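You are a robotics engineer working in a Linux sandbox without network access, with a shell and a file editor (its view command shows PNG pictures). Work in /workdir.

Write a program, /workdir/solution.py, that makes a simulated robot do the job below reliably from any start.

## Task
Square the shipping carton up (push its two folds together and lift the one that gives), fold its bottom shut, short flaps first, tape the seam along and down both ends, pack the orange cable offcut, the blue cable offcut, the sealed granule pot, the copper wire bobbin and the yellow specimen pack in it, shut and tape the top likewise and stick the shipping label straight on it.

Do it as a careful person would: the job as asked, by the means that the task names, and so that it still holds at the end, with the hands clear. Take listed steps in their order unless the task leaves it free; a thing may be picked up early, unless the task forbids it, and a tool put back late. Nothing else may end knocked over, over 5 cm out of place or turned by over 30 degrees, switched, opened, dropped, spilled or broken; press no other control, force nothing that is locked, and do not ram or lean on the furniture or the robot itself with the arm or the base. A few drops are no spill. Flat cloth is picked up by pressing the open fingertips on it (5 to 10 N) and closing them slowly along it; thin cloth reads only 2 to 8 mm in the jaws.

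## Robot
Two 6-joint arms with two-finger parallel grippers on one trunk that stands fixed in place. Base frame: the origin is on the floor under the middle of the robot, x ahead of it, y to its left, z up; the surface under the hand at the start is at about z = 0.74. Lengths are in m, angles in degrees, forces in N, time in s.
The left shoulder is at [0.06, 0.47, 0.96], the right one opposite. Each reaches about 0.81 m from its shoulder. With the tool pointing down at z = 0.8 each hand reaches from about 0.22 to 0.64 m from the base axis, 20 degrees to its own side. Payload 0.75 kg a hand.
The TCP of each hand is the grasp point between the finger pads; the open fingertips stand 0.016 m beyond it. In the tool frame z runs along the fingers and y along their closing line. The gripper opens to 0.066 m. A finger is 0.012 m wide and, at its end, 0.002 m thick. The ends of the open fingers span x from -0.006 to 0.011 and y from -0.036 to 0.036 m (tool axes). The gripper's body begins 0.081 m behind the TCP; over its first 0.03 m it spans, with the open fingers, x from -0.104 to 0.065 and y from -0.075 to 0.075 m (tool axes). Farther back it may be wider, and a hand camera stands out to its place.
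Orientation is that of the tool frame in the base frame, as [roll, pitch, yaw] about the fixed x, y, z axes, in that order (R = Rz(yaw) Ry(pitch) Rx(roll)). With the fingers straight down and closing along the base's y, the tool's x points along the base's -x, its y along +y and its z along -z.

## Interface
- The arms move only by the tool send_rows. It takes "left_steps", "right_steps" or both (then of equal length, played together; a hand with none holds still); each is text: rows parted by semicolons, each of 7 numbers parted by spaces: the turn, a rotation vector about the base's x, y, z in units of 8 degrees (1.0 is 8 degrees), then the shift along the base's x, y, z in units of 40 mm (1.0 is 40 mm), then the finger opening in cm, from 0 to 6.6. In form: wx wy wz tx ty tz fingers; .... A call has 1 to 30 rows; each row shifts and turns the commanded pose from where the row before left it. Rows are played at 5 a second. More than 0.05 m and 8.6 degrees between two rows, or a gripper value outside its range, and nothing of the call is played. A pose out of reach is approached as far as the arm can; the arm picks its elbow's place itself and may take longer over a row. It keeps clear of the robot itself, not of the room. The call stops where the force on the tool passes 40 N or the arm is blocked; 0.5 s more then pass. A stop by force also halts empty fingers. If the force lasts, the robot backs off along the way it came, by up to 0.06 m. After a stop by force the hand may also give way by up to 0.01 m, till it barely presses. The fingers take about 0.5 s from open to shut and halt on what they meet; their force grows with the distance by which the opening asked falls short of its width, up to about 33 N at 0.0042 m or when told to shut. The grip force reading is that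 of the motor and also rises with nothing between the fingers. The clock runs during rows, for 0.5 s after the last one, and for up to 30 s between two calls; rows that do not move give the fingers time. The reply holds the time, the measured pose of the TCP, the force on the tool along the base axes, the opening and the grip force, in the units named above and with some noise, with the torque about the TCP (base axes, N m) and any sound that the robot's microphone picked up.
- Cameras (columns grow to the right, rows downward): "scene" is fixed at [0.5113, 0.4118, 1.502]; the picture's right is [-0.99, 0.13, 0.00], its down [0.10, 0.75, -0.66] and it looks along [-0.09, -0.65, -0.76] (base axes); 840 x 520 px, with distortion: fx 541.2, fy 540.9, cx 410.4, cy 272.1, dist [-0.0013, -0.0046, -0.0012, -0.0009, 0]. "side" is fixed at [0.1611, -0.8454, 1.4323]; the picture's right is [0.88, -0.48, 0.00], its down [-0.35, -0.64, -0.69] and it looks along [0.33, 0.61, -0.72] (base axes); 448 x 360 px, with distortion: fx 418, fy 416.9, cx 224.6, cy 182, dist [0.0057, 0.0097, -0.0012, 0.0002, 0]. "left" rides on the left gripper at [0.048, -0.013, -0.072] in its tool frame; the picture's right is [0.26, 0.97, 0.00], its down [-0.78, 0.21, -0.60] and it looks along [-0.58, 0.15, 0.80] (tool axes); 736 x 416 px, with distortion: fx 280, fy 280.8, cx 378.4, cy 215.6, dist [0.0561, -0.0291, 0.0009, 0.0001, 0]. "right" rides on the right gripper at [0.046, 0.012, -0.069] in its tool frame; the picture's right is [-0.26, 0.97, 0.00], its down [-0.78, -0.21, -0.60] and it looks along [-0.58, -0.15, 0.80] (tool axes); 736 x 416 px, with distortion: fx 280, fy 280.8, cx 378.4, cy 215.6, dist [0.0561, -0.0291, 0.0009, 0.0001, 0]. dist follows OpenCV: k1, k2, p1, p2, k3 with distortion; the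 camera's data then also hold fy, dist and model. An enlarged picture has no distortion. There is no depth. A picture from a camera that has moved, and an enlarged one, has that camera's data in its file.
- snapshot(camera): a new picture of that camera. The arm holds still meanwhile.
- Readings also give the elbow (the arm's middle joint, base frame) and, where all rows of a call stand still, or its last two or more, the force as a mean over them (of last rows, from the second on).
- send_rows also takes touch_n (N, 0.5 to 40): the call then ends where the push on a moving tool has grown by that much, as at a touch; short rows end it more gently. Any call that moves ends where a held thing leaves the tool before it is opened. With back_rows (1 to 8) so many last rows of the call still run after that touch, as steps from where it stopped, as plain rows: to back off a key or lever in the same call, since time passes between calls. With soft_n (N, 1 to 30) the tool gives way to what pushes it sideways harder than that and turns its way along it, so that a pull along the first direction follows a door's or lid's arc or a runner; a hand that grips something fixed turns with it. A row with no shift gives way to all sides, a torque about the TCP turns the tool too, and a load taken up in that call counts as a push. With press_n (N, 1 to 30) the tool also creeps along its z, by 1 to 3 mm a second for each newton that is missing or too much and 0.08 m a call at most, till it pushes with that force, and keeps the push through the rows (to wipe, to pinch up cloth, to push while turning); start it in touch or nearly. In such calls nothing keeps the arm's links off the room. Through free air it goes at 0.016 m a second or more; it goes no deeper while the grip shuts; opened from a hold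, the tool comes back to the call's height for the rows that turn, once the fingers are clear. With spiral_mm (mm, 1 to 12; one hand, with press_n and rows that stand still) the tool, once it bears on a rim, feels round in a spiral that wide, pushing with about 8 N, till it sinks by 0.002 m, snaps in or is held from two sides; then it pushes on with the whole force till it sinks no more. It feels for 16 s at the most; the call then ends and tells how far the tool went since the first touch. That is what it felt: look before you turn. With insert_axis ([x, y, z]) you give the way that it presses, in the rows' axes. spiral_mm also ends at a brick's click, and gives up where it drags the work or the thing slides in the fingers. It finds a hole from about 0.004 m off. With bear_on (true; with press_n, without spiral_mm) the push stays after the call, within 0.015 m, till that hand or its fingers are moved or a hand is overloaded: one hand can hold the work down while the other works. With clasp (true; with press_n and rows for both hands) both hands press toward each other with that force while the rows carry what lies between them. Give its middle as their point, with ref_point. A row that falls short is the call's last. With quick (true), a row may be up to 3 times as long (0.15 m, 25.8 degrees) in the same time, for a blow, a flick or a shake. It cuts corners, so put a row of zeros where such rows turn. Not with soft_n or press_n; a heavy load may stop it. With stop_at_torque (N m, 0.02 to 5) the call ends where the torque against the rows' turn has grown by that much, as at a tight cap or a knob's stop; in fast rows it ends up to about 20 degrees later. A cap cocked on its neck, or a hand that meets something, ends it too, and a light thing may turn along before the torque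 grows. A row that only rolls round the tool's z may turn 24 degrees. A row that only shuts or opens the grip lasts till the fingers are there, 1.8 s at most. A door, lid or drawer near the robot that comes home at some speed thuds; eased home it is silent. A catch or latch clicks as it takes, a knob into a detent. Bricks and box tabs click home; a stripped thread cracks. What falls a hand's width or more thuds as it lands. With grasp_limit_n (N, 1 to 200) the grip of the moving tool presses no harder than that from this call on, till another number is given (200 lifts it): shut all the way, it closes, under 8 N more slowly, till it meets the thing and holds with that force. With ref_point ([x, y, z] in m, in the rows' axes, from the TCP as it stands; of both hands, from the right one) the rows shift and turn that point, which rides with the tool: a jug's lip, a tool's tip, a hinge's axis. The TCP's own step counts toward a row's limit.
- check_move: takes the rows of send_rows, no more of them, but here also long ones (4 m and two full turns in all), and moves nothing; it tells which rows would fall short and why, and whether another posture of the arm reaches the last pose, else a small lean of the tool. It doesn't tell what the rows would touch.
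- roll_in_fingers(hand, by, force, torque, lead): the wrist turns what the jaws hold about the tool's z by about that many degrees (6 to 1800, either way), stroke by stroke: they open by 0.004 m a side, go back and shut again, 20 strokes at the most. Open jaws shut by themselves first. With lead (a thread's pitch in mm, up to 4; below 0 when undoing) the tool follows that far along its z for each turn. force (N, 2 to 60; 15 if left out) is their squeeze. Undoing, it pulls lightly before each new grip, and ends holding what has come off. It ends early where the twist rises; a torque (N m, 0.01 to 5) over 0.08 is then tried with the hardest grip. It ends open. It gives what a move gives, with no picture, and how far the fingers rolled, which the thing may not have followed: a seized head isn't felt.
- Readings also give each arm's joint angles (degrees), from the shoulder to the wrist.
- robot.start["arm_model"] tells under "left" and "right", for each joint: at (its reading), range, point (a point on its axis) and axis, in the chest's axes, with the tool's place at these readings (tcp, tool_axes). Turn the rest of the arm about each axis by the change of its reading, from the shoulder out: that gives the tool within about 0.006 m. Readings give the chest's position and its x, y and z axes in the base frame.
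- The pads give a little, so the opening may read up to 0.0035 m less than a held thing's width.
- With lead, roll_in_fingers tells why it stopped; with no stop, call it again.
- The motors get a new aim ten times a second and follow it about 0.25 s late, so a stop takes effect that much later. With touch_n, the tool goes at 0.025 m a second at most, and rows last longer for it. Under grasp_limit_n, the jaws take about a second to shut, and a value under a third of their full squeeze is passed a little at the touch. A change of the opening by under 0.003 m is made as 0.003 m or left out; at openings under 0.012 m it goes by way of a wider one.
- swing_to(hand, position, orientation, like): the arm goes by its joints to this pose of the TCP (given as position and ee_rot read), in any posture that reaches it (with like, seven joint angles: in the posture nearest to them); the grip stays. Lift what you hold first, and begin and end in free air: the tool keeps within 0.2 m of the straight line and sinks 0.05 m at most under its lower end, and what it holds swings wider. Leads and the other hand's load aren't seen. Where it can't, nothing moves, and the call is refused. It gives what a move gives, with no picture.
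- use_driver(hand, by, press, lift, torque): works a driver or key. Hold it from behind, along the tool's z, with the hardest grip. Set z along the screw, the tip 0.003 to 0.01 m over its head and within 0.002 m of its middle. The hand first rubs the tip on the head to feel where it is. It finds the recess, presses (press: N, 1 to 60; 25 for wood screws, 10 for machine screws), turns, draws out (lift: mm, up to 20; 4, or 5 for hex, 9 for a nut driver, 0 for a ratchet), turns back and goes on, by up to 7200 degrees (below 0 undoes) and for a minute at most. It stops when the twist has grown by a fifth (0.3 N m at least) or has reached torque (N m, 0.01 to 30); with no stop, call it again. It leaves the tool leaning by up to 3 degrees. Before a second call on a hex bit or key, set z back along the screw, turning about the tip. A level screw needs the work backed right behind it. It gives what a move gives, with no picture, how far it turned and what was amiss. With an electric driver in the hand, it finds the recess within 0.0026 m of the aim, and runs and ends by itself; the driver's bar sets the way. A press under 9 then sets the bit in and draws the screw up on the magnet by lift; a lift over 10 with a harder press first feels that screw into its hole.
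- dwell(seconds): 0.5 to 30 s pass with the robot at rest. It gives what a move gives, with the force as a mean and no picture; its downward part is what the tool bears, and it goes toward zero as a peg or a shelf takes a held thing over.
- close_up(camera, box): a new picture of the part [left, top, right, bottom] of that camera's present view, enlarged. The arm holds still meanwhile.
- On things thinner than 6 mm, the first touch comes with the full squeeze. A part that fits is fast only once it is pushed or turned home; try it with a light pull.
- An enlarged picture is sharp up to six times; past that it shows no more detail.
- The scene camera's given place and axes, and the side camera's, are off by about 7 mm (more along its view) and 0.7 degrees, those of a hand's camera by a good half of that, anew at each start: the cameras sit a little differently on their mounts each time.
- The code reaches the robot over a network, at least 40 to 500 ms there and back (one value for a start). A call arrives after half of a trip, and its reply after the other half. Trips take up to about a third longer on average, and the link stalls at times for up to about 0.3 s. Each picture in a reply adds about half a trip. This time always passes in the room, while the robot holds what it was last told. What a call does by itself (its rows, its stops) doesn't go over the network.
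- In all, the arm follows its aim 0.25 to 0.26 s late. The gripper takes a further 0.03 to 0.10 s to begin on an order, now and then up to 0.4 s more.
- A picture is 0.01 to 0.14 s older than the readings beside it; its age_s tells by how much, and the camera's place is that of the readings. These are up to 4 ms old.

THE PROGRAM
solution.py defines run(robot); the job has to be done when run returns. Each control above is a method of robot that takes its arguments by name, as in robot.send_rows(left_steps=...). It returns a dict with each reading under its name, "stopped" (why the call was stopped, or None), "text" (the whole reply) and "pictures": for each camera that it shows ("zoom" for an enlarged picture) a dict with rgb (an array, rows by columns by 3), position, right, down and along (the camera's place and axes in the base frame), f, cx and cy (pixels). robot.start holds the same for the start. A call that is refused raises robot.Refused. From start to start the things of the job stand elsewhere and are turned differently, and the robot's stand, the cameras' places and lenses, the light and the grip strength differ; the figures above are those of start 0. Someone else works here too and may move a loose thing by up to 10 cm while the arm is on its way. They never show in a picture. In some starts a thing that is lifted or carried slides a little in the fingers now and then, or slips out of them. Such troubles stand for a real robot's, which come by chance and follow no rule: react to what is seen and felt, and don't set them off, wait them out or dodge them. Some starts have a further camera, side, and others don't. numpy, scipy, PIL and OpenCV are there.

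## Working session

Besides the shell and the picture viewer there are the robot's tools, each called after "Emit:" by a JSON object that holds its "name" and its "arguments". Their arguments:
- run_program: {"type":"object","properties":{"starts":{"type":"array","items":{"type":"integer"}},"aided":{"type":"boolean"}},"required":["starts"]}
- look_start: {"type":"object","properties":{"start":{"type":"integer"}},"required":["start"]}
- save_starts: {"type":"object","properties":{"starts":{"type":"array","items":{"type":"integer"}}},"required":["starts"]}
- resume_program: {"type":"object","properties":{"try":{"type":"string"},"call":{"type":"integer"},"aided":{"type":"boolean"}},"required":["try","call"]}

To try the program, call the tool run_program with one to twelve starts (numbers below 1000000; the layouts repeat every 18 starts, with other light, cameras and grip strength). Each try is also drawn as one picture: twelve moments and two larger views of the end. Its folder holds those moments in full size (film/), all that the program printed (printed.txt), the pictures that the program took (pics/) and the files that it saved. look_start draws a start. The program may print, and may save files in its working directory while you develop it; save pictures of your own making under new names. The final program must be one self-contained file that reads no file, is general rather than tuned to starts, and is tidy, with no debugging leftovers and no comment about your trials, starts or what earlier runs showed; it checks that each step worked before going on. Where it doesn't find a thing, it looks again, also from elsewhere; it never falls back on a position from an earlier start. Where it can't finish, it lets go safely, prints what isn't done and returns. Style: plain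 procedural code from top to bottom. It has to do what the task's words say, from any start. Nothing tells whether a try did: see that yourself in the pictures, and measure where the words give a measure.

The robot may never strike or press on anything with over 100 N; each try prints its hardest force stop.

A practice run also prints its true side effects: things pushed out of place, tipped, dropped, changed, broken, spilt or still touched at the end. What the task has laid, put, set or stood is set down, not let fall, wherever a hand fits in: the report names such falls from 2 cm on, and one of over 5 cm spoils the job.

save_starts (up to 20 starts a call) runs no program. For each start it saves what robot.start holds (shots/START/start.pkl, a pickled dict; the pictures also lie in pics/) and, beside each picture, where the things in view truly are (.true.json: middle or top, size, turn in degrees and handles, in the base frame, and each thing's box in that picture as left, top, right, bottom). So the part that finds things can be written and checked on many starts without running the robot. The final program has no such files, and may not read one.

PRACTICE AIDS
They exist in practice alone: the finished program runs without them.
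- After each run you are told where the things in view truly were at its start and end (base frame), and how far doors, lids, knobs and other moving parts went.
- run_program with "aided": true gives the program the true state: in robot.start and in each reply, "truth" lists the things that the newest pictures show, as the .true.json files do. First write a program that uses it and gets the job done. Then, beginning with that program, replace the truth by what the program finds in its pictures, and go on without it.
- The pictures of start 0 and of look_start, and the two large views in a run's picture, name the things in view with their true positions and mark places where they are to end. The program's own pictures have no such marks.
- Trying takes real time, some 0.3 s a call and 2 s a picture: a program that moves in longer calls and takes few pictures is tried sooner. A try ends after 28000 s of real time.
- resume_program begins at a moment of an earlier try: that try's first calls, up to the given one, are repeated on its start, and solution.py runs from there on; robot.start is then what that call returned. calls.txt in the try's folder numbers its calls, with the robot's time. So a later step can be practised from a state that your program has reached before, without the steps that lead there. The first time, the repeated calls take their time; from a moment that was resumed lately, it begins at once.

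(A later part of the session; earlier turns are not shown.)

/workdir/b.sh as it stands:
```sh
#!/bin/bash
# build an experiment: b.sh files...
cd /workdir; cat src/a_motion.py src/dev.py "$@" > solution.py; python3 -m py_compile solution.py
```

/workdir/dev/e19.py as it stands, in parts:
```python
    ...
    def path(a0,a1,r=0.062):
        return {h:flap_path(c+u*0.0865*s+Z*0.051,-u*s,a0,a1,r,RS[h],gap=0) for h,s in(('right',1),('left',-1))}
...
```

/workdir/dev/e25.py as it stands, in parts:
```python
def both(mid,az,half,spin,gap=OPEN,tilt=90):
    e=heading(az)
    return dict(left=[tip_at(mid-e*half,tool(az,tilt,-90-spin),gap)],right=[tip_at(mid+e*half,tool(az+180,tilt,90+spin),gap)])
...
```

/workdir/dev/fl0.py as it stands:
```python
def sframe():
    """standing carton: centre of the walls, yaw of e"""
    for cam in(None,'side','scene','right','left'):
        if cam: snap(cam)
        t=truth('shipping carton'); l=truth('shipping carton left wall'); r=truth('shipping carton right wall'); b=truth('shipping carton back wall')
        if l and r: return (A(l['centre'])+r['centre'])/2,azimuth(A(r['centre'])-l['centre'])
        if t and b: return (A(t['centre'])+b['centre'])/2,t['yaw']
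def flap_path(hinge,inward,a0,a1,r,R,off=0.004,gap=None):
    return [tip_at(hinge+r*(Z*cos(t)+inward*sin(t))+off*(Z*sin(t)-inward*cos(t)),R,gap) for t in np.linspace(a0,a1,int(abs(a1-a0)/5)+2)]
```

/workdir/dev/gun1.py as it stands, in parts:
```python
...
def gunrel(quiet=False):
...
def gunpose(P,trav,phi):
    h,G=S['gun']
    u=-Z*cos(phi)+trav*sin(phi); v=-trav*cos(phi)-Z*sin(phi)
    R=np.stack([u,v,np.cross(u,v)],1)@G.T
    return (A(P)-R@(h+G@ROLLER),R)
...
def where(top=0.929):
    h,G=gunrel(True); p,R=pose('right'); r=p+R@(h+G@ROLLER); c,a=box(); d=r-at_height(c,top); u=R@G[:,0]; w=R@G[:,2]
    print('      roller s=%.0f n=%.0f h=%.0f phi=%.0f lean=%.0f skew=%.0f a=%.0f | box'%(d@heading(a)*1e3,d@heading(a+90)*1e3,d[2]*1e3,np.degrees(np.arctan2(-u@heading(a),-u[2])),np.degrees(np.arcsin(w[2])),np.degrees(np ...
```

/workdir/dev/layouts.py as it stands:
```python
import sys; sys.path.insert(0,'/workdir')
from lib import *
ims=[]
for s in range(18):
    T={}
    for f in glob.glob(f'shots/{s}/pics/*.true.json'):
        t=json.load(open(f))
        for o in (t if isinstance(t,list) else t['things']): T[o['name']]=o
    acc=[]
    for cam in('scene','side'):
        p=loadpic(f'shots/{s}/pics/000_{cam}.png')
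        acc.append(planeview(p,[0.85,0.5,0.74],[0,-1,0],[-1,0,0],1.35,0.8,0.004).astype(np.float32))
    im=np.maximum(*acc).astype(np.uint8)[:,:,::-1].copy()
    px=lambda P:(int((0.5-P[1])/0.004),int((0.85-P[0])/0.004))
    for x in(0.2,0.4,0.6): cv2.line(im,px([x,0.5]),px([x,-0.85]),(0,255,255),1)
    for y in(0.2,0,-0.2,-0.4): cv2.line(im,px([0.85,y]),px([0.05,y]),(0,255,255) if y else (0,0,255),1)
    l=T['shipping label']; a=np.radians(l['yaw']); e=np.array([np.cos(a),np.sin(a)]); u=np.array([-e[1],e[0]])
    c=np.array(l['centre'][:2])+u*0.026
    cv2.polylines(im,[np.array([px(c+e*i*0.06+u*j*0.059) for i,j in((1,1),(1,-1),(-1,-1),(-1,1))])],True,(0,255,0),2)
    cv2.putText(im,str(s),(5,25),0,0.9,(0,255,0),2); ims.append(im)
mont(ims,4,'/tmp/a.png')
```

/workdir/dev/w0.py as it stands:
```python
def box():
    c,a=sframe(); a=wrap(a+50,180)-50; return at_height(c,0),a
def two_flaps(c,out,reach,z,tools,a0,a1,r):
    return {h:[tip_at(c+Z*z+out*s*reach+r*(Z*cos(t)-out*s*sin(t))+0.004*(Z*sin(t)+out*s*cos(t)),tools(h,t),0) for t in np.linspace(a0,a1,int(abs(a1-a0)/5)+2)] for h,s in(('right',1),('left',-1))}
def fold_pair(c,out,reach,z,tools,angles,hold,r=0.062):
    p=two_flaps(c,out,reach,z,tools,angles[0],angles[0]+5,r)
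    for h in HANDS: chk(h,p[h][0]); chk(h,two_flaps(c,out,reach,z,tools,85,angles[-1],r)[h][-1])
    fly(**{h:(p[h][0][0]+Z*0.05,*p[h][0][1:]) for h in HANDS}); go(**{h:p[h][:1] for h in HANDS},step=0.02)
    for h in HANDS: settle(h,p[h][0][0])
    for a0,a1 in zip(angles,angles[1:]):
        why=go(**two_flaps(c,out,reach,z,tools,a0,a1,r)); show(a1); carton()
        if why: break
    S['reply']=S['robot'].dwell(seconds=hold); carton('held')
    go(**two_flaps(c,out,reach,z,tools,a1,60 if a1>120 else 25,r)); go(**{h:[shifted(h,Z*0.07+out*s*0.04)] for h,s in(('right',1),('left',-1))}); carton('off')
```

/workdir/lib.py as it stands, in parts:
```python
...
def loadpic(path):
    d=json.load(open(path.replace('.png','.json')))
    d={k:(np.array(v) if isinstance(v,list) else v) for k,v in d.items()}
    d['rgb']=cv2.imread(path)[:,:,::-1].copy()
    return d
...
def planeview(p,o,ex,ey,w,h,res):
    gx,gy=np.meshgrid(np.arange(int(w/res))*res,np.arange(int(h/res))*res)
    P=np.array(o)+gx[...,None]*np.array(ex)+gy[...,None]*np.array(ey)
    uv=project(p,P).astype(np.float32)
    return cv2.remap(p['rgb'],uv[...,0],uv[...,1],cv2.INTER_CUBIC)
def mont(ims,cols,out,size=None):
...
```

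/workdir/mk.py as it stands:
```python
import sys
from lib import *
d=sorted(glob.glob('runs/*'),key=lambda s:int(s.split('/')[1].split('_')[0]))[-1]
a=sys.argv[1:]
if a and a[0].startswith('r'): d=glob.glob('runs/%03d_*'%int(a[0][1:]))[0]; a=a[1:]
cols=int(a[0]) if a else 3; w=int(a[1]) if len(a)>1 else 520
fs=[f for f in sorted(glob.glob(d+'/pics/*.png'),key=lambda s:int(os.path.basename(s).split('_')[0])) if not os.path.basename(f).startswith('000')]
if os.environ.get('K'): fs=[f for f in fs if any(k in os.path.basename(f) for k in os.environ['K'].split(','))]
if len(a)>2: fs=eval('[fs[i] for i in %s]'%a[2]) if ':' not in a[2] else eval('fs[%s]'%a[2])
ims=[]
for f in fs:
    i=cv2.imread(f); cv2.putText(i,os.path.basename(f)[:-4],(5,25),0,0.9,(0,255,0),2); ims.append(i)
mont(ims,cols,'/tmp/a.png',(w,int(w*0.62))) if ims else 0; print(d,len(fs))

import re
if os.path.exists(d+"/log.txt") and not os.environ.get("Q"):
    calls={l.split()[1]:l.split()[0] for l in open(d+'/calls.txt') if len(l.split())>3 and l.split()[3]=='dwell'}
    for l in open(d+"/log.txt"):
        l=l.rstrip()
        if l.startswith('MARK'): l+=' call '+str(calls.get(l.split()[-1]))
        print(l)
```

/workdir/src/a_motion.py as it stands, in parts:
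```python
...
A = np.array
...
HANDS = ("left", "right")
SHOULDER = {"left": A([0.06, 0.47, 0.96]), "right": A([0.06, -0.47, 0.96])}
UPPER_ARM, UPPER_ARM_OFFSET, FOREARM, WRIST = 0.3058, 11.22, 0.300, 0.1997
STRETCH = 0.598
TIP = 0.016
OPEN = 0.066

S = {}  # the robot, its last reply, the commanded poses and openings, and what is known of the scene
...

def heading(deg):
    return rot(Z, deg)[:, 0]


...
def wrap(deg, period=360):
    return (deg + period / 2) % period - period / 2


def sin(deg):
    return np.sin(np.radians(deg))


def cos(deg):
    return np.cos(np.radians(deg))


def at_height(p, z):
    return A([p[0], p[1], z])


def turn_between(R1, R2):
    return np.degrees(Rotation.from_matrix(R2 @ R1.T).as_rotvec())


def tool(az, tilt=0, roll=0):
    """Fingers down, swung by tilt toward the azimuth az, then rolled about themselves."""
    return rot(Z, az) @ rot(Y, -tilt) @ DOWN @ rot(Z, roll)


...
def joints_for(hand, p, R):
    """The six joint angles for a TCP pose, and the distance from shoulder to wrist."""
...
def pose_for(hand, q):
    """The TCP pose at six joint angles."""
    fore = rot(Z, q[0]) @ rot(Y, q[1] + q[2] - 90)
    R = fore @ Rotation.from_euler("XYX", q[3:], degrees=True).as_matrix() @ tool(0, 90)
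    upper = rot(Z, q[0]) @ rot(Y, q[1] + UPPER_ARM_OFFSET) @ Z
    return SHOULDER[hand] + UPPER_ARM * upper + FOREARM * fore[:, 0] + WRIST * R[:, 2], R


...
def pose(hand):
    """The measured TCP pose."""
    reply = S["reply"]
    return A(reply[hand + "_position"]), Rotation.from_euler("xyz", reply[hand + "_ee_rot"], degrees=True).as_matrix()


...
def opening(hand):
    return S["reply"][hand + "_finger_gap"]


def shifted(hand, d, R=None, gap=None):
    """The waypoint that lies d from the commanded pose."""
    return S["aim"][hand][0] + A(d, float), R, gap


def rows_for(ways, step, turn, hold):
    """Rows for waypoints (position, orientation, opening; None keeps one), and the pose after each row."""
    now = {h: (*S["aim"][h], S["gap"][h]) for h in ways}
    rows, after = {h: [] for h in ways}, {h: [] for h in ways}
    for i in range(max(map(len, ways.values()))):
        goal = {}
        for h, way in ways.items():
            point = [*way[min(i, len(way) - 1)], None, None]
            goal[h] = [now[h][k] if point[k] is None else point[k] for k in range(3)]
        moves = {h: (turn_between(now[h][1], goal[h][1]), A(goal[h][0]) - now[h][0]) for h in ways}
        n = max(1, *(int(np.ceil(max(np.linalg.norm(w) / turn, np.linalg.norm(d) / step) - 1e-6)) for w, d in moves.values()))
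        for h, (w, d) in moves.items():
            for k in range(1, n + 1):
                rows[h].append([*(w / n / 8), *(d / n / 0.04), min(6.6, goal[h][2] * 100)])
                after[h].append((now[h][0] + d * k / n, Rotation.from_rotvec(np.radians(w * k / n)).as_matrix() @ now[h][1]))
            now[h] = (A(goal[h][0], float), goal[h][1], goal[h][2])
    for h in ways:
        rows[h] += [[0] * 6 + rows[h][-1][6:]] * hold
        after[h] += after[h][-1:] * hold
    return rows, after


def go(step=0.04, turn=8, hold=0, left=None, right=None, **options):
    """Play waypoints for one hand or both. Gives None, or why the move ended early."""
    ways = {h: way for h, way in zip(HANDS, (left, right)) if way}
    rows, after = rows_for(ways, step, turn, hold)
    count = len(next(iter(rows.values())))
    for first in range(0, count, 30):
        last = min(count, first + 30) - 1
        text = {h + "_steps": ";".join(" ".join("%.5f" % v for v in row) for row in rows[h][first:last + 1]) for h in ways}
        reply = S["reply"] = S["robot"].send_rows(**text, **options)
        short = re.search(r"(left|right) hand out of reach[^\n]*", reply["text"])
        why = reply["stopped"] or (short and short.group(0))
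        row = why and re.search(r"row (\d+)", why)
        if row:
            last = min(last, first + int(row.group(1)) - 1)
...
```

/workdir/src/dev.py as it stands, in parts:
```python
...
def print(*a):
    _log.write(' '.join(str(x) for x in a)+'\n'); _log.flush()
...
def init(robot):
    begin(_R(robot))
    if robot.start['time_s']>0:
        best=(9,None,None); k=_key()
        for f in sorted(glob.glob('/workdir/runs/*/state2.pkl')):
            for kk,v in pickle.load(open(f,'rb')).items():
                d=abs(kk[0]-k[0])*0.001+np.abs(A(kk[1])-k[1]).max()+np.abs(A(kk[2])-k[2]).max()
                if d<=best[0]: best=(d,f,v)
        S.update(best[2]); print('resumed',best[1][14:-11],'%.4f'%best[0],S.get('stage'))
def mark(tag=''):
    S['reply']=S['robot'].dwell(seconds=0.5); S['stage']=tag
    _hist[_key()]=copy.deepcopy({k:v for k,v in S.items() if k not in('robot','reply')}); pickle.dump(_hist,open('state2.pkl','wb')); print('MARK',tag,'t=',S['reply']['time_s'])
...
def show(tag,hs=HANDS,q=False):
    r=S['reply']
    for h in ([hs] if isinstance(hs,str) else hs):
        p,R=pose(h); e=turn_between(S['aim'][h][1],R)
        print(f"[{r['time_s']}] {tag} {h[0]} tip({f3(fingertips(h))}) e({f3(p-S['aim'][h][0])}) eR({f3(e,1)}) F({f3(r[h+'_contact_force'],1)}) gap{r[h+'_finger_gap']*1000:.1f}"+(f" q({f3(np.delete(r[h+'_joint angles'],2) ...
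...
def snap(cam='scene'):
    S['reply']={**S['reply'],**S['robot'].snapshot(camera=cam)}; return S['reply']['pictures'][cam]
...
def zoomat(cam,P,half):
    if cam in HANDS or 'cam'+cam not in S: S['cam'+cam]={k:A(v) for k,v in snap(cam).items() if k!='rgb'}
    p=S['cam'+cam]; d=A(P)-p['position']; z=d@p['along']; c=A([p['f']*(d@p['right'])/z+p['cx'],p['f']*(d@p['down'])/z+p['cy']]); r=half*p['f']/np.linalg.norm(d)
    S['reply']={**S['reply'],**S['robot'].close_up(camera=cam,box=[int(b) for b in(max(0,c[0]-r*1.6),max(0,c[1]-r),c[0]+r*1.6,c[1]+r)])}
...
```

```bash
cd /workdir; cat > /tmp/fr.py <<'E'
exec(open('/workdir/src/a_motion.py').read())
import pickle,glob
np.set_printoptions(precision=2,suppress=True,linewidth=200)
for f in sorted(glob.glob('/workdir/runs/041*/fr.pkl'))[:2]:
  L0=pickle.load(open(f,'rb')); print(f)
  for h in HANDS:
   for g in range(3):
    L=L0[g*17:g*17+17]
    qa=A([joints_for(h,*l[h]['aim'])[0] for l in L]); qm=A([joints_for(h,*l[h]['pose'])[0] for l in L]); qr=A([np.delete(l[h]['q'],2) for l in L])
    e=wrap(qm-qa); dm=wrap(np.diff(qm,axis=0)); e=e[1:]
    o=[]
    for j in range(6):
        up=dm[:,j]>0.2; dn=dm[:,j]<-0.2
        o.append('%+.2f~%.2f(%.2f)'%((e[up,j].mean()+e[dn,j].mean())/2,(e[dn,j].mean()-e[up,j].mean())/2,(e[up,j].std()+e[dn,j].std())/2))
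    print(h[0],' '.join(o),'q',np.round(qm.mean(0)),'ik-read',wrap(qm-qr).mean(0))
E
python3 /tmp/fr.py
```

```text
/workdir/runs/041_start14/fr.pkl
l +0.78~0.29(0.13) +0.25~0.88(0.22) -0.38~0.46(0.30) -1.55~0.31(0.25) +0.90~0.38(0.20) +1.47~0.40(0.30) q [-52.  -4.  99.  -2.  67.   0.] ik-read [-103.2    -0.01    0.01   -3.23   -0.06    0.17]
l +0.42~0.21(0.11) +0.79~1.13(0.16) -0.30~0.54(0.24) -2.69~0.25(0.62) +0.44~0.31(0.34) +2.66~0.32(0.69) q [-65.  17.  83.  10.  32. -14.] ik-read [-128.99    0.     -0.02   19.18   -0.06  -28.07]
l +0.50~0.27(0.12) -0.19~0.96(0.17) -0.13~0.54(0.24) -1.02~0.27(0.15) +0.68~0.37(0.23) +0.71~0.28(0.19) q [-31.  -1. 112.  -2.  69. -11.] ik-read [-61.45  -0.01  -0.    -3.98  -0.04 -22.7 ]
r -0.30~0.24(0.14) +0.15~0.72(0.23) -0.00~0.38(0.26) +0.59~0.27(0.18) -0.00~0.31(0.22) -0.34~0.26(0.20) q [  3.  -6. 100.   1.  77.   3.] ik-read [-0.01 -0.02  0.02 -0.01 -0.07  0.05]
r +0.50~0.16(0.11) -0.05~0.91(0.24) +0.67~0.58(0.31) -1.02~0.30(0.43) -0.95~0.25(0.24) +1.38~0.25(0.44) q [-14.   2. 105.  48.  37.  28.] ik-read [ 0.02  0.   -0.02 -0.05 -0.05  0.09]
r +0.25~0.28(0.15) +0.02~0.45(0.44) -0.31~0.52(0.14) +0.74~0.29(0.39) +0.48~0.29(0.21) -0.43~0.31(0.29) q [ 44. -29. 127.  -2.  43.   3.] ik-read [ 0.01  0.   -0.    0.   -0.04  0.05]
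/workdir/runs/041_start32/fr.pkl
l +0.49~0.27(0.19) +0.51~0.65(0.44) -0.80~0.49(0.24) -1.30~0.29(0.27) +0.89~0.36(0.22) +0.97~0.32(0.41) q [-52.  -4.  99.  -1.  67.  -0.] ik-read [-103.74    0.     -0.     -2.7    -0.03   -0.86]
l +0.39~0.20(0.11) +0.91~1.15(0.13) -0.45~0.48(0.26) -2.48~-0.01(0.71) +0.30~0.24(0.24) +2.35~0.04(0.78) q [-65.  18.  83.  10.  32. -14.] ik-read [-129.09    0.     -0.02   19.73   -0.03  -28.89]
l +0.24~0.15(0.18) -0.11~0.95(0.15) -0.24~0.52(0.28) -0.87~0.25(0.17) +0.64~0.31(0.22) +0.30~0.11(0.28) q [-31.  -1. 112.  -2.  69. -12.] ik-read [-61.95  -0.    -0.01  -3.66  -0.03 -23.54]
r -0.26~0.17(0.17) -0.07~0.84(0.20) +0.05~0.51(0.22) +0.59~0.21(0.17) +0.20~0.32(0.17) -0.31~0.17(0.19) q [  3.  -7. 100.   1.  77.   3.] ik-read [-0.01 -0.03  0.02 -0.01 -0.05  0.04]
r +0.45~0.14(0.13) -0.18~0.89(0.26) +0.73~0.56(0.42) -1.18~0.30(0.40) -0.84~0.37(0.36) +1.54~0.18(0.46) q [-14.   2. 106.  48.  37.  28.] ik-read [ 0.01 -0.    0.   -0.03 -0.05  0.1 ]
r +0.21~0.25(0.34) -0.30~0.58(0.26) -0.33~0.48(0.20) +0.80~0.36(0.57) +0.62~0.26(0.28) -0.50~0.45(0.58) q [ 44. -29. 127.  -2.  43.   3.] ik-read [ 0.01 -0.    0.01 -0.02 -0.04  0.07]
```

```bash
cd /workdir; cp src/a_motion.py dev/a_motion_v1.py; python3 - <<'E'
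s=open('src/a_motion.py').read()
i=s.index('def shifted('); 
s=s[:i]+'''def shifted(hand, d, R=None, gap=None):
    """The waypoint that lies d from the pose aimed at."""
    return S["aim"][hand][0] + A(d, float), R, gap


def lead(hand, before, p, R, slack):
    """The command that brings the tool to (p, R): friction keeps each joint behind its command, so it is led by that much."""
    q = joints_for(hand, p, R)[0]
    band = FRICTION_BAND * [1, np.linalg.norm((p - WRIST * R[:, 2] - SHOULDER[hand])[:2]) / 0.35, 1, 1, 1, 1]
    slack = np.clip(slack + 8 * wrap(q - joints_for(hand, *before)[0]), -band, band)
    (p0, R0), (p1, R1) = pose_for(hand, q), pose_for(hand, q + slack)
    return (p + p1 - p0, R1 @ R0.T @ R), slack


def rebase(hand):
    """In free air the tool is where it reads: go on from there."""
    S["aim"][hand] = pose(hand)
    S["command"][hand] = lead(hand, pose(hand), *pose(hand), S["slack"][hand])[0]


def in_steps(ways, step, turn, hold):
    """Cut waypoints (position, orientation, opening; None keeps one) into steps of one row each."""
    steps = {h: [(*S["aim"][h], S["gap"][h])] for h in ways}
    for i in range(max(map(len, ways.values()))):
        legs = {}
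        for h, way in ways.items():
            now, point = steps[h][-1], [*way[min(i, len(way) - 1)], None, None]
            p, R, gap = [now[k] if point[k] is None else point[k] for k in range(3)]
            legs[h] = now, A(p) - now[0], turn_between(now[1], R), gap
        n = max(1, *(int(np.ceil(max(np.linalg.norm(d) / step, np.linalg.norm(w) / turn) - 1e-6)) for _, d, w, _ in legs.values()))
        for h, (now, d, w, gap) in legs.items():
            steps[h] += [(now[0] + d * k / n, turned(w * k / n) @ now[1], gap) for k in range(1, n + 1)]
    return {h: way[1:] + way[-1:] * hold for h, way in steps.items()}


def rows_for(hand, steps):
    """The rows for these steps, and the aim, command, slack and opening after each."""
    aim, command, slack = S["aim"][hand], S["command"][hand], S["slack"][hand]
    rows, states = [], []
    for p, R, gap in steps:
        wanted, slack = lead(hand, aim, p, R, slack)
        d, w = wanted[0] - command[0], turn_between(command[1], wanted[1])
        d, w = d / max(1, np.linalg.norm(d) / 0.049), w / max(1, np.linalg.norm(w) / 8.5)
        aim, command = (p, R), (command[0] + d, turned(w) @ command[1])
        rows.append(A([*(w / 8), *(d / 0.04), min(6.6, gap * 100)]))
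        states.append((aim, command, slack, gap))
    return rows, states


def go(step=0.035, turn=7, hold=0, left=None, right=None, **options):
    """Play waypoints for one hand or both. Gives None, or why the move ended early."""
    steps = in_steps({h: way for h, way in zip(HANDS, (left, right)) if way}, step, turn, hold)
    for first in range(0, len(next(iter(steps.values()))), 30):
        plan = {h: rows_for(h, steps[h][first:first + 30]) for h in steps}
        text = {h + "_steps": ";".join(" ".join("%.5f" % v for v in row) for row in plan[h][0]) for h in plan}
        reply = S["reply"] = S["robot"].send_rows(**text, **options)
        S["heard"] += " ".join(re.findall(r"heard: (.*)", reply["text"]))
        short = re.search(r"(left|right) hand out of reach[^\\n]*", reply["text"])
        why = reply["stopped"] or (short and short.group(0))
        row = why and re.search(r"row (\\d+)", why)
        for h, (rows, states) in plan.items():
            last = min(int(row.group(1)), len(rows)) - 1 if row else -1
            aim, command, slack, S["gap"][h] = states[last]
            if why and "row's line" in why:
                way = rows[last][3:6] / max(1e-9, np.linalg.norm(rows[last][3:6]))
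                aim, command = [(p + way * ((pose(h)[0] - p) @ way), R) for p, R in (aim, command)]
            elif reply["stopped"] or (short and short.group(1) == h):
                aim, command, slack = pose(h), pose(h), np.zeros(6)
            S["aim"][h], S["command"][h], S["slack"][h] = aim, command, slack
        if why:
            return why
    return None


def move(hand, *way, **options):
    return go(**{hand: list(way)}, **options)


def grip(hand, gap, hold=3, **options):
    return move(hand, (None, None, gap), hold=hold, **options)


def wait(seconds):
    S["reply"] = S["robot"].dwell(seconds=seconds)


def touch(hand, d, force=5, step=0.004):
    """Move by d until the fingers meet something; true if they did."""
    return move(hand, shifted(hand, d), step=step, touch_n=force) is not None


def settle(within=0.003, **goals):
    """In free air, bring one hand or both exactly to a waypoint."""
    for _ in range(3):
        for h in goals:
            rebase(h)
        off = {h: [goal] for h, goal in goals.items() if np.linalg.norm(goal[0] - pose(h)[0]) > within
               or (len(goal) > 1 and np.linalg.norm(turn_between(pose(h)[1], goal[1])) > 1.5)}
        if not off or go(step=0.01, turn=3, **off):
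            return


def arc_to(hand, p, R, gap=None):
    """Waypoints through free air: the wrist joints turn evenly while the TCP goes in a straight line."""
    p0, R0 = S["aim"][hand]
    q0, q1 = joints_for(hand, p0, R0)[0], joints_for(hand, p, R)[0]
    way = []
    for k in np.linspace(0, 1, int(max(np.abs(q1 - q0).max() / 6, np.linalg.norm(p - p0) / 0.035)) + 2)[1:]:
        by_joints, facing = pose_for(hand, q0 + (q1 - q0) * k)
        straight = p0 + (A(p) - p0) * k
        way.append((straight if joints_for(hand, straight, facing)[1] < STRETCH else by_joints, facing, gap))
    return way


def fly(left=None, right=None, **options):
    """Take one hand or both through free air to a waypoint."""
    goals = {h: point for h, point in zip(HANDS, (left, right)) if point}
    why = go(**{h: arc_to(h, *point) for h, point in goals.items()}, **options)
    if not why:
        for h in goals:
            rebase(h)
    return why


def begin(robot):
    S.update(robot=robot, reply=robot.start, heard="")
    S["aim"], S["command"] = {h: pose(h) for h in HANDS}, {h: pose(h) for h in HANDS}
    S["slack"], S["gap"] = {h: np.zeros(6) for h in HANDS}, {h: opening(h) for h in HANDS}
'''
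s=s.replace('''STRETCH = 0.598
''','''STRETCH = 0.598
FRICTION_BAND = A([0.22, 0.82, 0.48, 0.26, 0.28, 0.26])
''').replace('''def heading(deg):''','''def turned(degs):
    return Rotation.from_rotvec(np.radians(degs)).as_matrix()


def heading(deg):''')
open('src/a_motion.py','w').write(s)
d=open('src/dev.py').read()
d=d.replace("S.update(best[2]); print(","S.update(best[2])\n        if 'command' not in best[2]: S['command']=dict(S['aim'])\n        print(")
open('src/dev.py','w').write(d)
E
cat > dev/e31.py <<'E'
def run(robot):
    init(robot); rng=np.random.default_rng(1)
    for l,r in(((A([0.3,0.15,1.05]),tool(-50,20)),(A([0.42,-0.45,1.05]),tool(0,10))),((A([0.33,-0.05,1.05]),tool(-55,48)),(A([0.55,-0.5,1.05]),tool(20,50,90))),((A([0.35,0.3,0.95]),tool(-20,0)),(A([0.3,-0.25,1.05]),tool(40,40)))):
        fly(left=(*l,0.066),right=(*r,0.066)); E={h:[] for h in HANDS}
        for k in range(10):
            go(**{h:[(p+rng.uniform(-0.025,0.025,3)*(1 if k<6 else 0.3),Rotation.from_rotvec(rng.normal(0,0.07 if k<6 else 0.0,3)).as_matrix()@R)] for h,(p,R) in(('left',l),('right',r))},step=0.008 if k%2 else 0.03,turn=2 if k%2 else 7)
            for h in HANDS: E[h].append([*((pose(h)[0]-S['aim'][h][0])*1000),*turn_between(S['aim'][h][1],pose(h)[1])])
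        for h in HANDS: print(h[0],np.round(np.mean(E[h],0),1),np.round(np.std(E[h],0),1))
    fly(left=(A([0.35,0.3,0.79]),tool(-20,0),0)); show('a','left'); why=move('left',shifted('left',-Z*0.06),step=0.004,touch_n=5); print(why); show('touch','left')
    for dz in(-0.005,-0.005,-0.005,-0.005,0.01,0.01,0.01): move('left',shifted('left',Z*dz),step=0.004); show(dz,'left')
E
./b.sh dev/e31.py; python3 dev/layouts.py; ls -t /tmp/*.png | head -2
```

```text
/tmp/a.png
/tmp/m2.png
```

Emit:
{"name": "run_program", "arguments": {"starts": [14]}}

```text
start 14: the program ran to its end; ended at 63 s after 42 calls; force stops 2, the hardest at 40 N; side effects: none; picture: runs/042_start14/film.png
truly, at the start (base frame, m): shipping carton middle [0.44, -0.215, 0.742], turned -90.0 degrees; orange cable offcut middle [0.375, -0.04, 0.754], turned 0.0 degrees; shipping carton inside top [0.395, -0.215, 0.828], turned -90.0 degrees; blue cable offcut middle [0.375, 0.02, 0.752], turned 0.0 degrees; sealed granule pot middle [0.378, 0.122, 0.76], turned 159.0 degrees; copper wire bobbin middle [0.504, 0.208, 0.758], turned 161.0 degrees; yellow specimen pack middle [0.51, 0.115, 0.754], turned -90.0 degrees; shipping label middle [0.56, 0.0, 0.815], turned -90.0 degrees; shipping carton front bottom flap middle [0.346, -0.215, 0.742], turned to 0.0 degrees (shut 90.0, open 0.0); shipping carton left bottom flap middle [0.35, -0.18, 0.749], turned to 0.0 degrees (shut 90.0, open 0.0); shipping carton back bottom flap middle [0.346, -0.385, 0.752], turned to 0.0 degrees (shut 90.0, open 0.0); shipping carton left wall middle [0.44, -0.18, 0.749], turned to 2.0 degrees (shut 90.0, open 0.0); shipping carton back wall middle [0.44, -0.385, 0.752], turned to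 178.0 degrees (shut 90.0, open 0.0); shipping carton right bottom flap middle [0.35, -0.42, 0.745], turned to -0.0 degrees (shut 90.0, open 0.0); shipping carton right wall middle [0.44, -0.42, 0.745], turned to 2.0 degrees (shut 90.0, open 0.0); shipping carton front top flap middle [0.534, -0.215, 0.742], turned to 0.0 degrees (shut 90.0, open 0.0)
truly, at the end (base frame, m): shipping carton middle [0.44, -0.215, 0.742], turned -90.0 degrees; orange cable offcut middle [0.375, -0.04, 0.754], turned 0.0 degrees; shipping carton inside top [0.395, -0.215, 0.828], turned -90.0 degrees; blue cable offcut middle [0.375, 0.02, 0.752], turned 0.0 degrees; sealed granule pot middle [0.378, 0.122, 0.76], turned 159.0 degrees; copper wire bobbin middle [0.504, 0.208, 0.758], turned 161.0 degrees; yellow specimen pack middle [0.51, 0.115, 0.754], turned -90.0 degrees; shipping label middle [0.56, 0.0, 0.815], turned -90.0 degrees; shipping carton left bottom flap middle [0.35, -0.18, 0.749], turned to 0.0 degrees (shut 90.0, open 0.0); shipping carton front bottom flap middle [0.346, -0.215, 0.742], turned to 0.0 degrees (shut 90.0, open 0.0); shipping carton back bottom flap middle [0.346, -0.385, 0.752], turned to 0.0 degrees (shut 90.0, open 0.0); shipping carton left wall middle [0.44, -0.18, 0.749], turned to 2.0 degrees (shut 90.0, open 0.0); shipping carton right bottom flap middle [0.35, -0.42, 0.745], turned to -0.0 degrees (shut 90.0, open 0.0); shipping carton back wall middle [0.44, -0.385, 0.752], turned to 178.0 degrees (shut 90.0, open 0.0); shipping carton right wall middle [0.44, -0.42, 0.745], turned to 2.0 degrees (shut 90.0, open 0.0); shipping carton left top flap middle [0.53, -0.18, 0.749], turned to 0.0 degrees (shut 90.0, open 0.0)
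truly, parts that move: shipping carton front bottom flap turns from 90 (shut) to 0 (open) degrees: 0 at the start, 0 to 0 on the way, 0 at the end; shipping carton left bottom flap turns from 90 (shut) to 0 (open) degrees: 0 at the start, 0 to 0 on the way, 0 at the end; shipping carton back bottom flap turns from 90 (shut) to 0 (open) degrees: 0 at the start, 0 to 0 on the way, 0 at the end; shipping carton left wall turns from 90 (shut) to 0 (open) degrees: 2 at the start, 2 to 2 on the way, 2 at the end; shipping carton back wall turns from 90 (shut) to 0 (open) degrees: 178 at the start, 178 to 178 on the way, 178 at the end; shipping carton right bottom flap turns from 90 (shut) to 0 (open) degrees: -0 at the start, -0 to -0 on the way, -0 at the end; shipping carton right wall turns from 90 (shut) to 0 (open) degrees: 2 at the start, 2 to 2 on the way, 2 at the end; shipping carton front top flap turns from 90 (shut) to 0 (open) degrees: 0 at the start, 0 to 0 on the way, 0 at the end
```

```bash
cd /workdir; cat runs/042*/log.txt; cat dev/layouts.py
```

```text
l [-1.4  0.1  1.2 -0.3 -0.  -0.1] [0.4 0.6 0.7 0.2 0.1 0.1]
r [-1.9  1.2 -0.5  0.2  0.2 -0.3] [0.7 0.6 0.9 0.2 0.2 0.1]
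l [ 0.8  2.1 -2.6  0.2  0.   0. ] [0.8 0.8 0.8 0.2 0.2 0.1]
r [ 0.8 -1.  -0.6  0.2  0.  -0.2] [0.8 0.6 1.1 0.2 0.1 0.2]
l [-1.3 -0.1 -0.6 -0.  -0.   0.1] [0.7 0.5 0.7 0.2 0.2 0.1]
r [ 0.1  0.2  0.1 -0.1 -0.   0.2] [1.  0.7 1.2 0.1 0.2 0.1]
[52.0] a l tip(348 300 776) e(0 0 0) eR(0 0 0) F(2 -2 2) gap0.0
stopped in row 11 (left hand): the force on the tool changed by as much as was asked; the commanded pose now lies on the row's line, as far along as the tool got
[54.8] touch l tip(346 303 740) e(2 0 1) eR(0 0 0) F(0 -1 5) gap0.0
[55.9] -0.005 l tip(346 303 740) e(2 0 6) eR(0 0 0) F(-12 7 21) gap0.0
  STOP stopped in row 2 (left hand): F passed its limit at 40 N (the readings are from after the stop); the commanded pose is now the measured one
[57.1] -0.005 l tip(347 303 740) e(0 0 0) eR(0 0 0) F(-12 7 18) gap0.3
[58.2] -0.005 l tip(347 303 739) e(0 0 5) eR(0 0 0) F(-10 6 23) gap0.3
  STOP stopped in row 2 (left hand): F passed its limit at 40 N (the readings are from after the stop); the commanded pose is now the measured one
[59.6] -0.005 l tip(347 303 740) e(0 0 0) eR(0 0 0) F(-1 -1 7) gap0.3
[60.8] 0.01 l tip(345 304 746) e(-1 1 -3) eR(0 0 0) F(3 -1 -6) gap0.0
[62.0] 0.01 l tip(345 304 757) e(-1 1 -3) eR(0 0 0) F(-2 0 -7) gap0.0
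[63.3] 0.01 l tip(346 303 767) e(0 0 -3) eR(0 0 0) F(-1 2 -6) gap0.0
import sys; sys.path.insert(0,'/workdir')
from lib import *
ims=[]
for s in range(18):
    T={}
    for f in glob.glob(f'shots/{s}/pics/*.true.json'):
        t=json.load(open(f))
        for o in (t if isinstance(t,list) else t['things']): T[o['name']]=o
    acc=[]
    for cam in('scene','side'):
        p=loadpic(f'shots/{s}/pics/000_{cam}.png')
        acc.append(planeview(p,[0.85,0.5,0.74],[0,-1,0],[-1,0,0],1.35,0.8,0.004).astype(np.float32))
    im=np.maximum(*acc).astype(np.uint8)[:,:,::-1].copy()
    px=lambda P:(int((0.5-P[1])/0.004),int((0.85-P[0])/0.004))
    for x in(0.2,0.4,0.6): cv2.line(im,px([x,0.5]),px([x,-0.85]),(0,255,255),1)
    for y in(0.2,0,-0.2,-0.4): cv2.line(im,px([0.85,y]),px([0.05,y]),(0,255,255) if y else (0,0,255),1)
    l=T['shipping label']; a=np.radians(l['yaw']); e=np.array([np.cos(a),np.sin(a)]); u=np.array([-e[1],e[0]])
    c=np.array(l['centre'][:2])+u*0.026
    cv2.polylines(im,[np.array([px(c+e*i*0.06+u*j*0.059) for i,j in((1,1),(1,-1),(-1,-1),(-1,1))])],True,(0,255,0),2)
    cv2.putText(im,str(s),(5,25),0,0.9,(0,255,0),2); ims.append(im)
mont(ims,4,'/tmp/a.png')
```

```bash
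cd /workdir; cat > /tmp/fr2.py <<'E'
exec(open('/workdir/src/a_motion.py').read())
import pickle,glob
np.set_printoptions(precision=2,suppress=True,linewidth=200)
def jac(h,q):
    p,R=pose_for(h,q); J=[]
    for j in range(6):
        p1,R1=pose_for(h,q+np.eye(6)[j]*0.01); J.append([*(p1-p),*np.radians(turn_between(R,R1))])
    return A(J).T/np.radians(0.01)
for f in sorted(glob.glob('/workdir/runs/041*/fr.pkl')):
  L0=pickle.load(open(f,'rb'))
  for h in HANDS:
   Es,Ts=[],[]
   for g in range(3):
    L=L0[g*17:g*17+17]
    qa=A([joints_for(h,*l[h]['aim'])[0] for l in L]); qm=A([joints_for(h,*l[h]['pose'])[0] for l in L])
    e=np.radians(wrap(qm-qa)); t=A([jac(h,q).T@A([*l[h]['F'],*l[h]['M']]) for q,l in zip(qm,L)])
    Es.append(e-e.mean(0)); Ts.append(t-t.mean(0))
   E,T=np.vstack(Es),np.vstack(Ts)
   print(h[0],'K',(E*T).sum(0)/(E*E).sum(0),'r',A([np.corrcoef(E[:,j],T[:,j])[0,1] for j in range(6)]),'tau sd',T.std(0))
E
python3 /tmp/fr2.py; python3 dev/layouts.py
```

```text
l K [ 49.1    0.27 236.7   -3.93 -98.87  -0.32] r [ 0.56  0.01  0.95 -0.33 -0.55 -0.1 ] tau sd [0.41 0.82 2.53 0.1  1.4  0.03]
r K [ 31.22  14.31 192.28 -14.95 -61.56  -1.27] r [ 0.32  0.25  0.88 -0.57 -0.37 -0.29] tau sd [0.46 0.76 2.13 0.21 1.1  0.03]
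l K [  31.17    8.49  225.69   -3.65 -122.22    0.63] r [ 0.39  0.18  0.9  -0.25 -0.59  0.19] tau sd [0.36 0.8  2.46 0.12 1.38 0.03]
r K [ 18.22  11.54 165.5   -5.39 -56.56  -0.23] r [ 0.23  0.21  0.83 -0.25 -0.39 -0.06] tau sd [0.41 0.72 2.09 0.19 1.08 0.04]
l K [ 29.81   0.05 232.05  -3.17 -97.29   0.72] r [ 0.35  0.    0.9  -0.24 -0.47  0.23] tau sd [0.42 0.79 2.56 0.11 1.43 0.03]
r K [ 11.26  10.51 209.48  -6.65 -73.95  -1.18] r [ 0.11  0.19  0.93 -0.34 -0.44 -0.32] tau sd [0.49 0.71 2.16 0.18 1.14 0.03]
```

View /tmp/a.png

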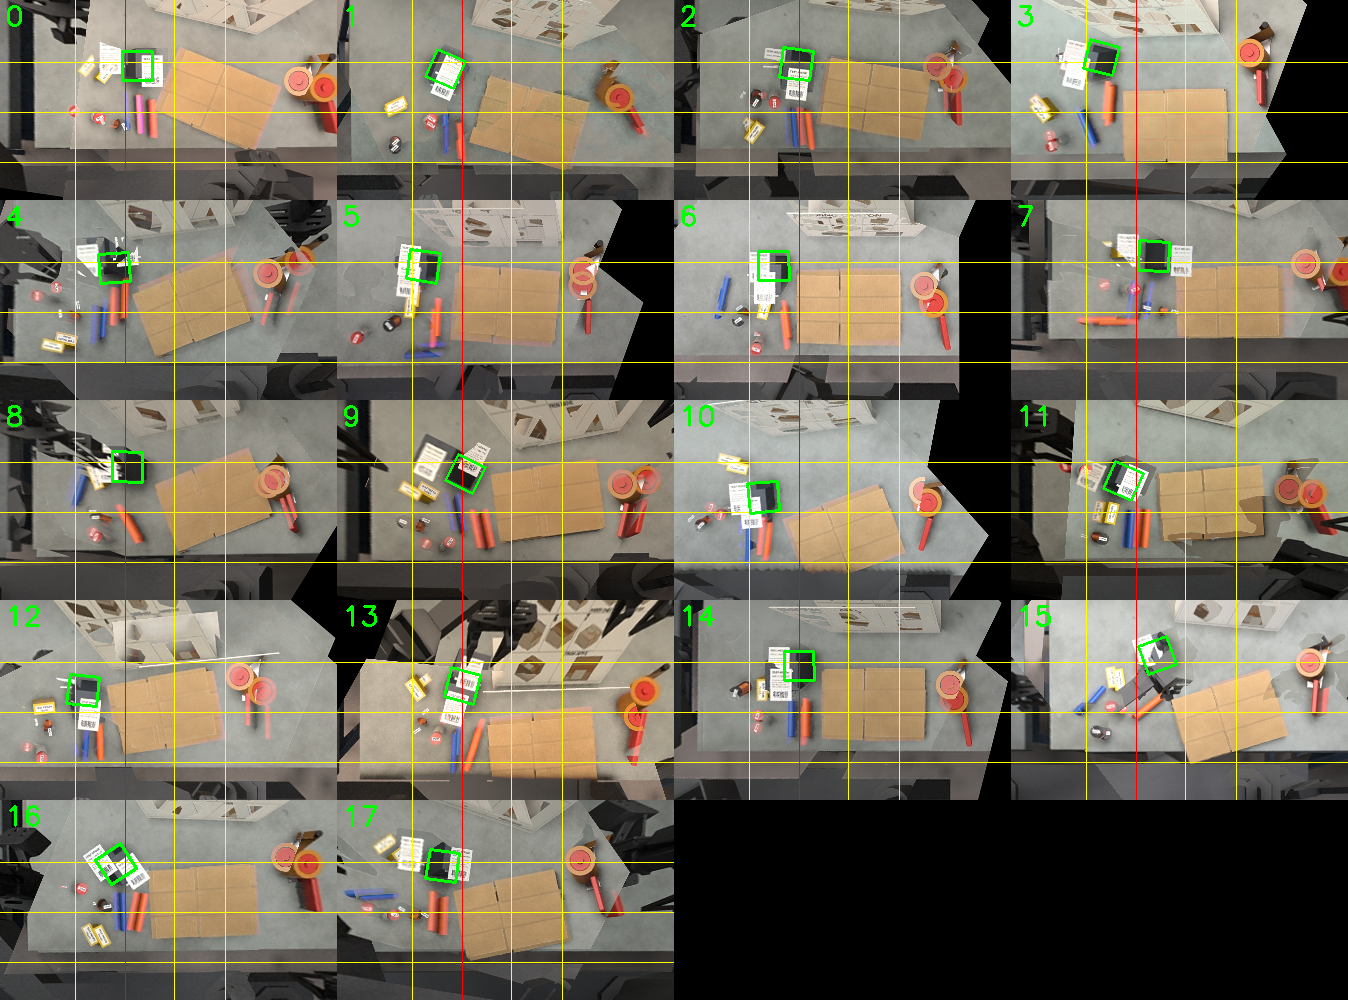

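```bash
cd /workdir; cat > /tmp/pv.py <<'E'
import sys; sys.path.insert(0,'/workdir')
from lib import *
def wallview(f,c,a,sgn=1):
    p=loadpic(f); e=np.array([np.cos(np.radians(a)),np.sin(np.radians(a)),0])*sgn; n=np.array([-e[1],e[0],0])
    o=np.array([*c,0.929])+e*0.1235-n*0.11+np.array([0,0,0.03])
    im=planeview(p,o,n,[0,0,-1],0.22,0.16,0.0005)[:,:,::-1].copy()
    for k in range(0,16): cv2.line(im,(0,k*20),(12,k*20),(0,255,0),1)
    return im
if __name__=='__main__':
    mont([wallview('runs/036_start14/pics/293_zoom.png',(0.330,-0.154),-51),wallview('runs/038_start14/pics/299_zoom.png',(0.347,-0.154),-44),wallview('runs/037_start14/pics/307_zoom.png',(0.347,-0.154),-44)],3,'/tmp/a.png')
E
python3 /tmp/pv.py
```

```text
(no output)
```

View /tmp/a.png

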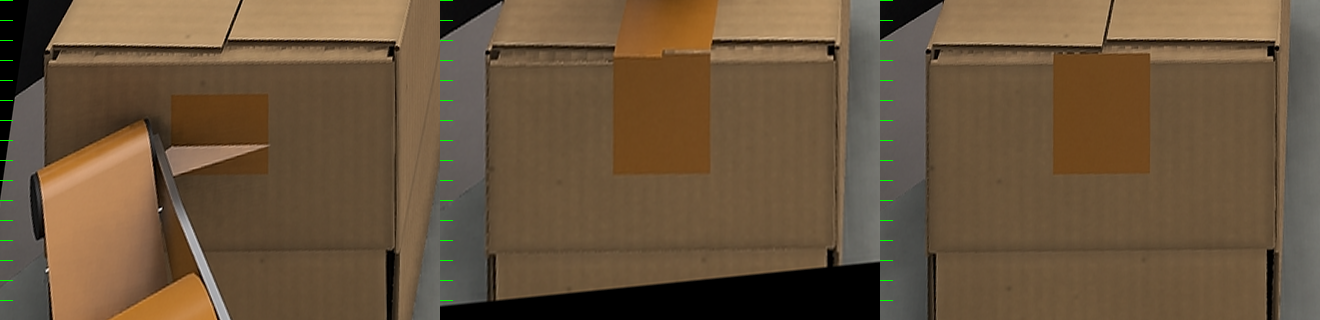

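```bash
cd /workdir; cat > dev/e32.py <<'E'
def run(robot):
    init(robot); snap('side')
    c,a=box(); top=at_height(c,0.929); e=heading(a); n=heading(a+90); tr=-e; P=lambda s,h:top+e*s+Z*h
    for phi,h in((42,-0.048),(52,-0.044),(60,-0.04)):
        move('right',gunpose(P(0.16,h),tr,phi),step=0.005,turn=2); rebase('right'); S['gun']=gunrel(True); settle(right=gunpose(P(0.145,h),tr,phi)); S['gun']=gunrel(True); print('PHI',phi); where()
        S['heard']=''
        for s in(0.134,0.131,0.128,0.124,0.120,0.116):
            move('right',gunpose(P(s,h),tr,phi+max(0,0.135-s)*300),step=0.002,hold=1); where()
            if 'rip' in S['heard']: break
        if 'rip' in S['heard']: break
    move('right',gunpose(P(s,0.0),tr,phi+max(0,0.135-s)*300),step=0.003,hold=1); where()
    move('right',gunpose(P(0.15,0.03),tr,50),gunpose(P(0.2,0.10),tr,0),step=0.01); zoomat('side',P(0.11,-0.02),0.08)
E
./b.sh dev/fl0.py dev/gun1.py dev/w0.py dev/e32.py
```

```text
(no output)
```

Emit:
{"name": "resume_program", "arguments": {"try": "035_start14", "call": 230, "aided": true}}

```text
start 14: the program ran to its end; ended at 570 s after 17 calls; force stops 0; side effects: ship carton back bottom is still touched; ship carton front bottom is still touched; ship gun is still touched; picture: runs/043_start14/film.png
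truly, at the start (base frame, m): shipping carton middle [0.44, -0.215, 0.742], turned -90.0 degrees; orange cable offcut middle [0.375, -0.04, 0.754], turned 0.0 degrees; shipping carton inside top [0.395, -0.215, 0.828], turned -90.0 degrees; blue cable offcut middle [0.375, 0.02, 0.752], turned 0.0 degrees; sealed granule pot middle [0.378, 0.122, 0.76], turned 159.0 degrees; copper wire bobbin middle [0.504, 0.208, 0.758], turned 161.0 degrees; yellow specimen pack middle [0.51, 0.115, 0.754], turned -90.0 degrees; shipping label middle [0.56, 0.0, 0.815], turned -90.0 degrees; shipping carton front bottom flap middle [0.346, -0.215, 0.742], turned to 0.0 degrees (shut 90.0, open 0.0); shipping carton left bottom flap middle [0.35, -0.18, 0.749], turned to 0.0 degrees (shut 90.0, open 0.0); shipping carton back bottom flap middle [0.346, -0.385, 0.752], turned to 0.0 degrees (shut 90.0, open 0.0); shipping carton left wall middle [0.44, -0.18, 0.749], turned to 2.0 degrees (shut 90.0, open 0.0); shipping carton back wall middle [0.44, -0.385, 0.752], turned to 178.0 degrees (shut 90.0, open 0.0); shipping carton right bottom flap middle [0.35, -0.42, 0.745], turned to -0.0 degrees (shut 90.0, open 0.0); shipping carton right wall middle [0.44, -0.42, 0.745], turned to 2.0 degrees (shut 90.0, open 0.0); shipping carton front top flap middle [0.534, -0.215, 0.742], turned to 0.0 degrees (shut 90.0, open 0.0)
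truly, at the end (base frame, m): shipping carton middle [0.293, -0.219, 0.876], turned -43.0 degrees; orange cable offcut middle [0.359, 0.279, 0.754], turned 1.0 degrees; shipping carton inside top [0.352, -0.155, 0.921], turned -43.0 degrees; blue cable offcut middle [0.36, 0.339, 0.752], turned 0.0 degrees; sealed granule pot middle [0.377, 0.148, 0.76], turned 165.0 degrees; copper wire bobbin middle [0.504, 0.208, 0.758], turned 161.0 degrees; yellow specimen pack middle [0.51, 0.115, 0.754], turned -90.0 degrees; shipping label middle [0.56, 0.0, 0.815], turned -90.0 degrees; shipping carton left bottom flap middle [0.294, -0.099, 0.922], turned to 91.0 degrees (shut 90.0, open 0.0); shipping carton back bottom flap middle [0.378, -0.12, 0.927], turned to 90.3 degrees (shut 90.0, open 0.0); red tape gun middle [0.538, -0.316, 1.179], turned 138.0 degrees; shipping carton front bottom flap middle [0.322, -0.187, 0.927], turned to 90.4 degrees (shut 90.0, open 0.0); shipping carton left wall middle [0.261, -0.071, 0.876], turned to 91.5 degrees (shut 90.0, open 0.0); shipping carton back wall middle [0.408, -0.088, 0.876], turned to 88.5 degrees (shut 90.0, open 0.0); shipping carton right bottom flap middle [0.407, -0.208, 0.921], turned to 92.4 degrees (shut 90.0, open 0.0); shipping carton back top flap middle [0.407, -0.089, 0.783], turned to 1.0 degrees (shut 90.0, open 0.0)
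truly, parts that move: shipping carton front bottom flap turns from 90 (shut) to 0 (open) degrees: 0 at the start, 0 to 90.4 on the way, 90.4 at the end; shipping carton left bottom flap turns from 90 (shut) to 0 (open) degrees: 0 at the start, 0 to 91 on the way, 91 at the end; shipping carton back bottom flap turns from 90 (shut) to 0 (open) degrees: 0 at the start, 0 to 90.3 on the way, 90.3 at the end; shipping carton left wall turns from 90 (shut) to 0 (open) degrees: 2 at the start, 2 to 91.5 on the way, 91.5 at the end; shipping carton back wall turns from 90 (shut) to 0 (open) degrees: 178 at the start, 88.5 to 178 on the way, 88.5 at the end; shipping carton right bottom flap turns from 90 (shut) to 0 (open) degrees: -0 at the start, -0 to 92.4 on the way, 92.4 at the end; shipping carton right wall turns from 90 (shut) to 0 (open) degrees: 2 at the start, 2 to 2 on the way, 2 at the end; shipping carton front top flap turns from 90 (shut) to 0 (open) degrees: 0 at the start, 0 to 0 on the way, 0 at the end
```

```bash
cd /workdir; K=zoom python3 mk.py 1 400 -1:
```

```text
runs/043_start14 1
resumed 035_start14 0.0005 outside
PHI 42
      roller s=145 n=0 h=-48 phi=42 lean=-0 skew=-0 a=48 | box 350 -154 -43 | e 0 0 0 F 12 9 -5 M -7 -10 15 gap 21.8
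      roller s=136 n=1 h=-49 phi=42 lean=-0 skew=-0 a=49 | box 350 -154 -43 | e 1 1 1 F 13 9 -3 M -6 -20 19 gap 21.8
      roller s=135 n=-0 h=-51 phi=42 lean=-1 skew=-0 a=49 | box 350 -154 -43 | e 2 -2 1 F 5 2 -1 M -6 -55 9 gap 21.8
      roller s=135 n=-2 h=-53 phi=42 lean=-1 skew=-0 a=48 | box 350 -154 -43 | e 4 -4 2 F 4 2 -2 M -5 -53 17 gap 21.8
      roller s=136 n=-4 h=-57 phi=42 lean=-0 skew=0 a=48 | box 350 -154 -43 | e 5 -3 2 F 4 1 -3 M 1 -84 -17 gap 22.1
      roller s=135 n=-3 h=-60 phi=42 lean=-0 skew=0 a=48 | box 350 -154 -43 | e 6 -4 3 F 5 2 0 M 0 -85 -16 gap 22.3
      roller s=136 n=-2 h=-69 phi=40 lean=-1 skew=-0 a=48 | box 350 -154 -43 | e 6 -4 2 F 5 2 -1 M -4 -88 -16 gap 23.1
PHI 52
      roller s=143 n=-1 h=-44 phi=52 lean=0 skew=1 a=48 | box 350 -154 -43 | e 0 0 0 F 1 1 -2 M -3 -37 -14 gap 23.2
      roller s=136 n=1 h=-43 phi=53 lean=0 skew=-0 a=48 | box 350 -154 -43 | e 2 1 -1 F 12 8 -6 M -6 -22 22 gap 23.2
    ~ rip
      roller s=135 n=-1 h=-48 phi=53 lean=-1 skew=-0 a=48 | box 350 -154 -43 | e 3 -3 -3 F 13 4 -3 M -3 -63 19 gap 23.2
      roller s=135 n=2 h=-0 phi=53 lean=-0 skew=-0 a=48 | box 350 -154 -43 | e 3 1 0 F 0 0 -9 M -3 -35 -19 gap 23.2
    ~ snap
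```

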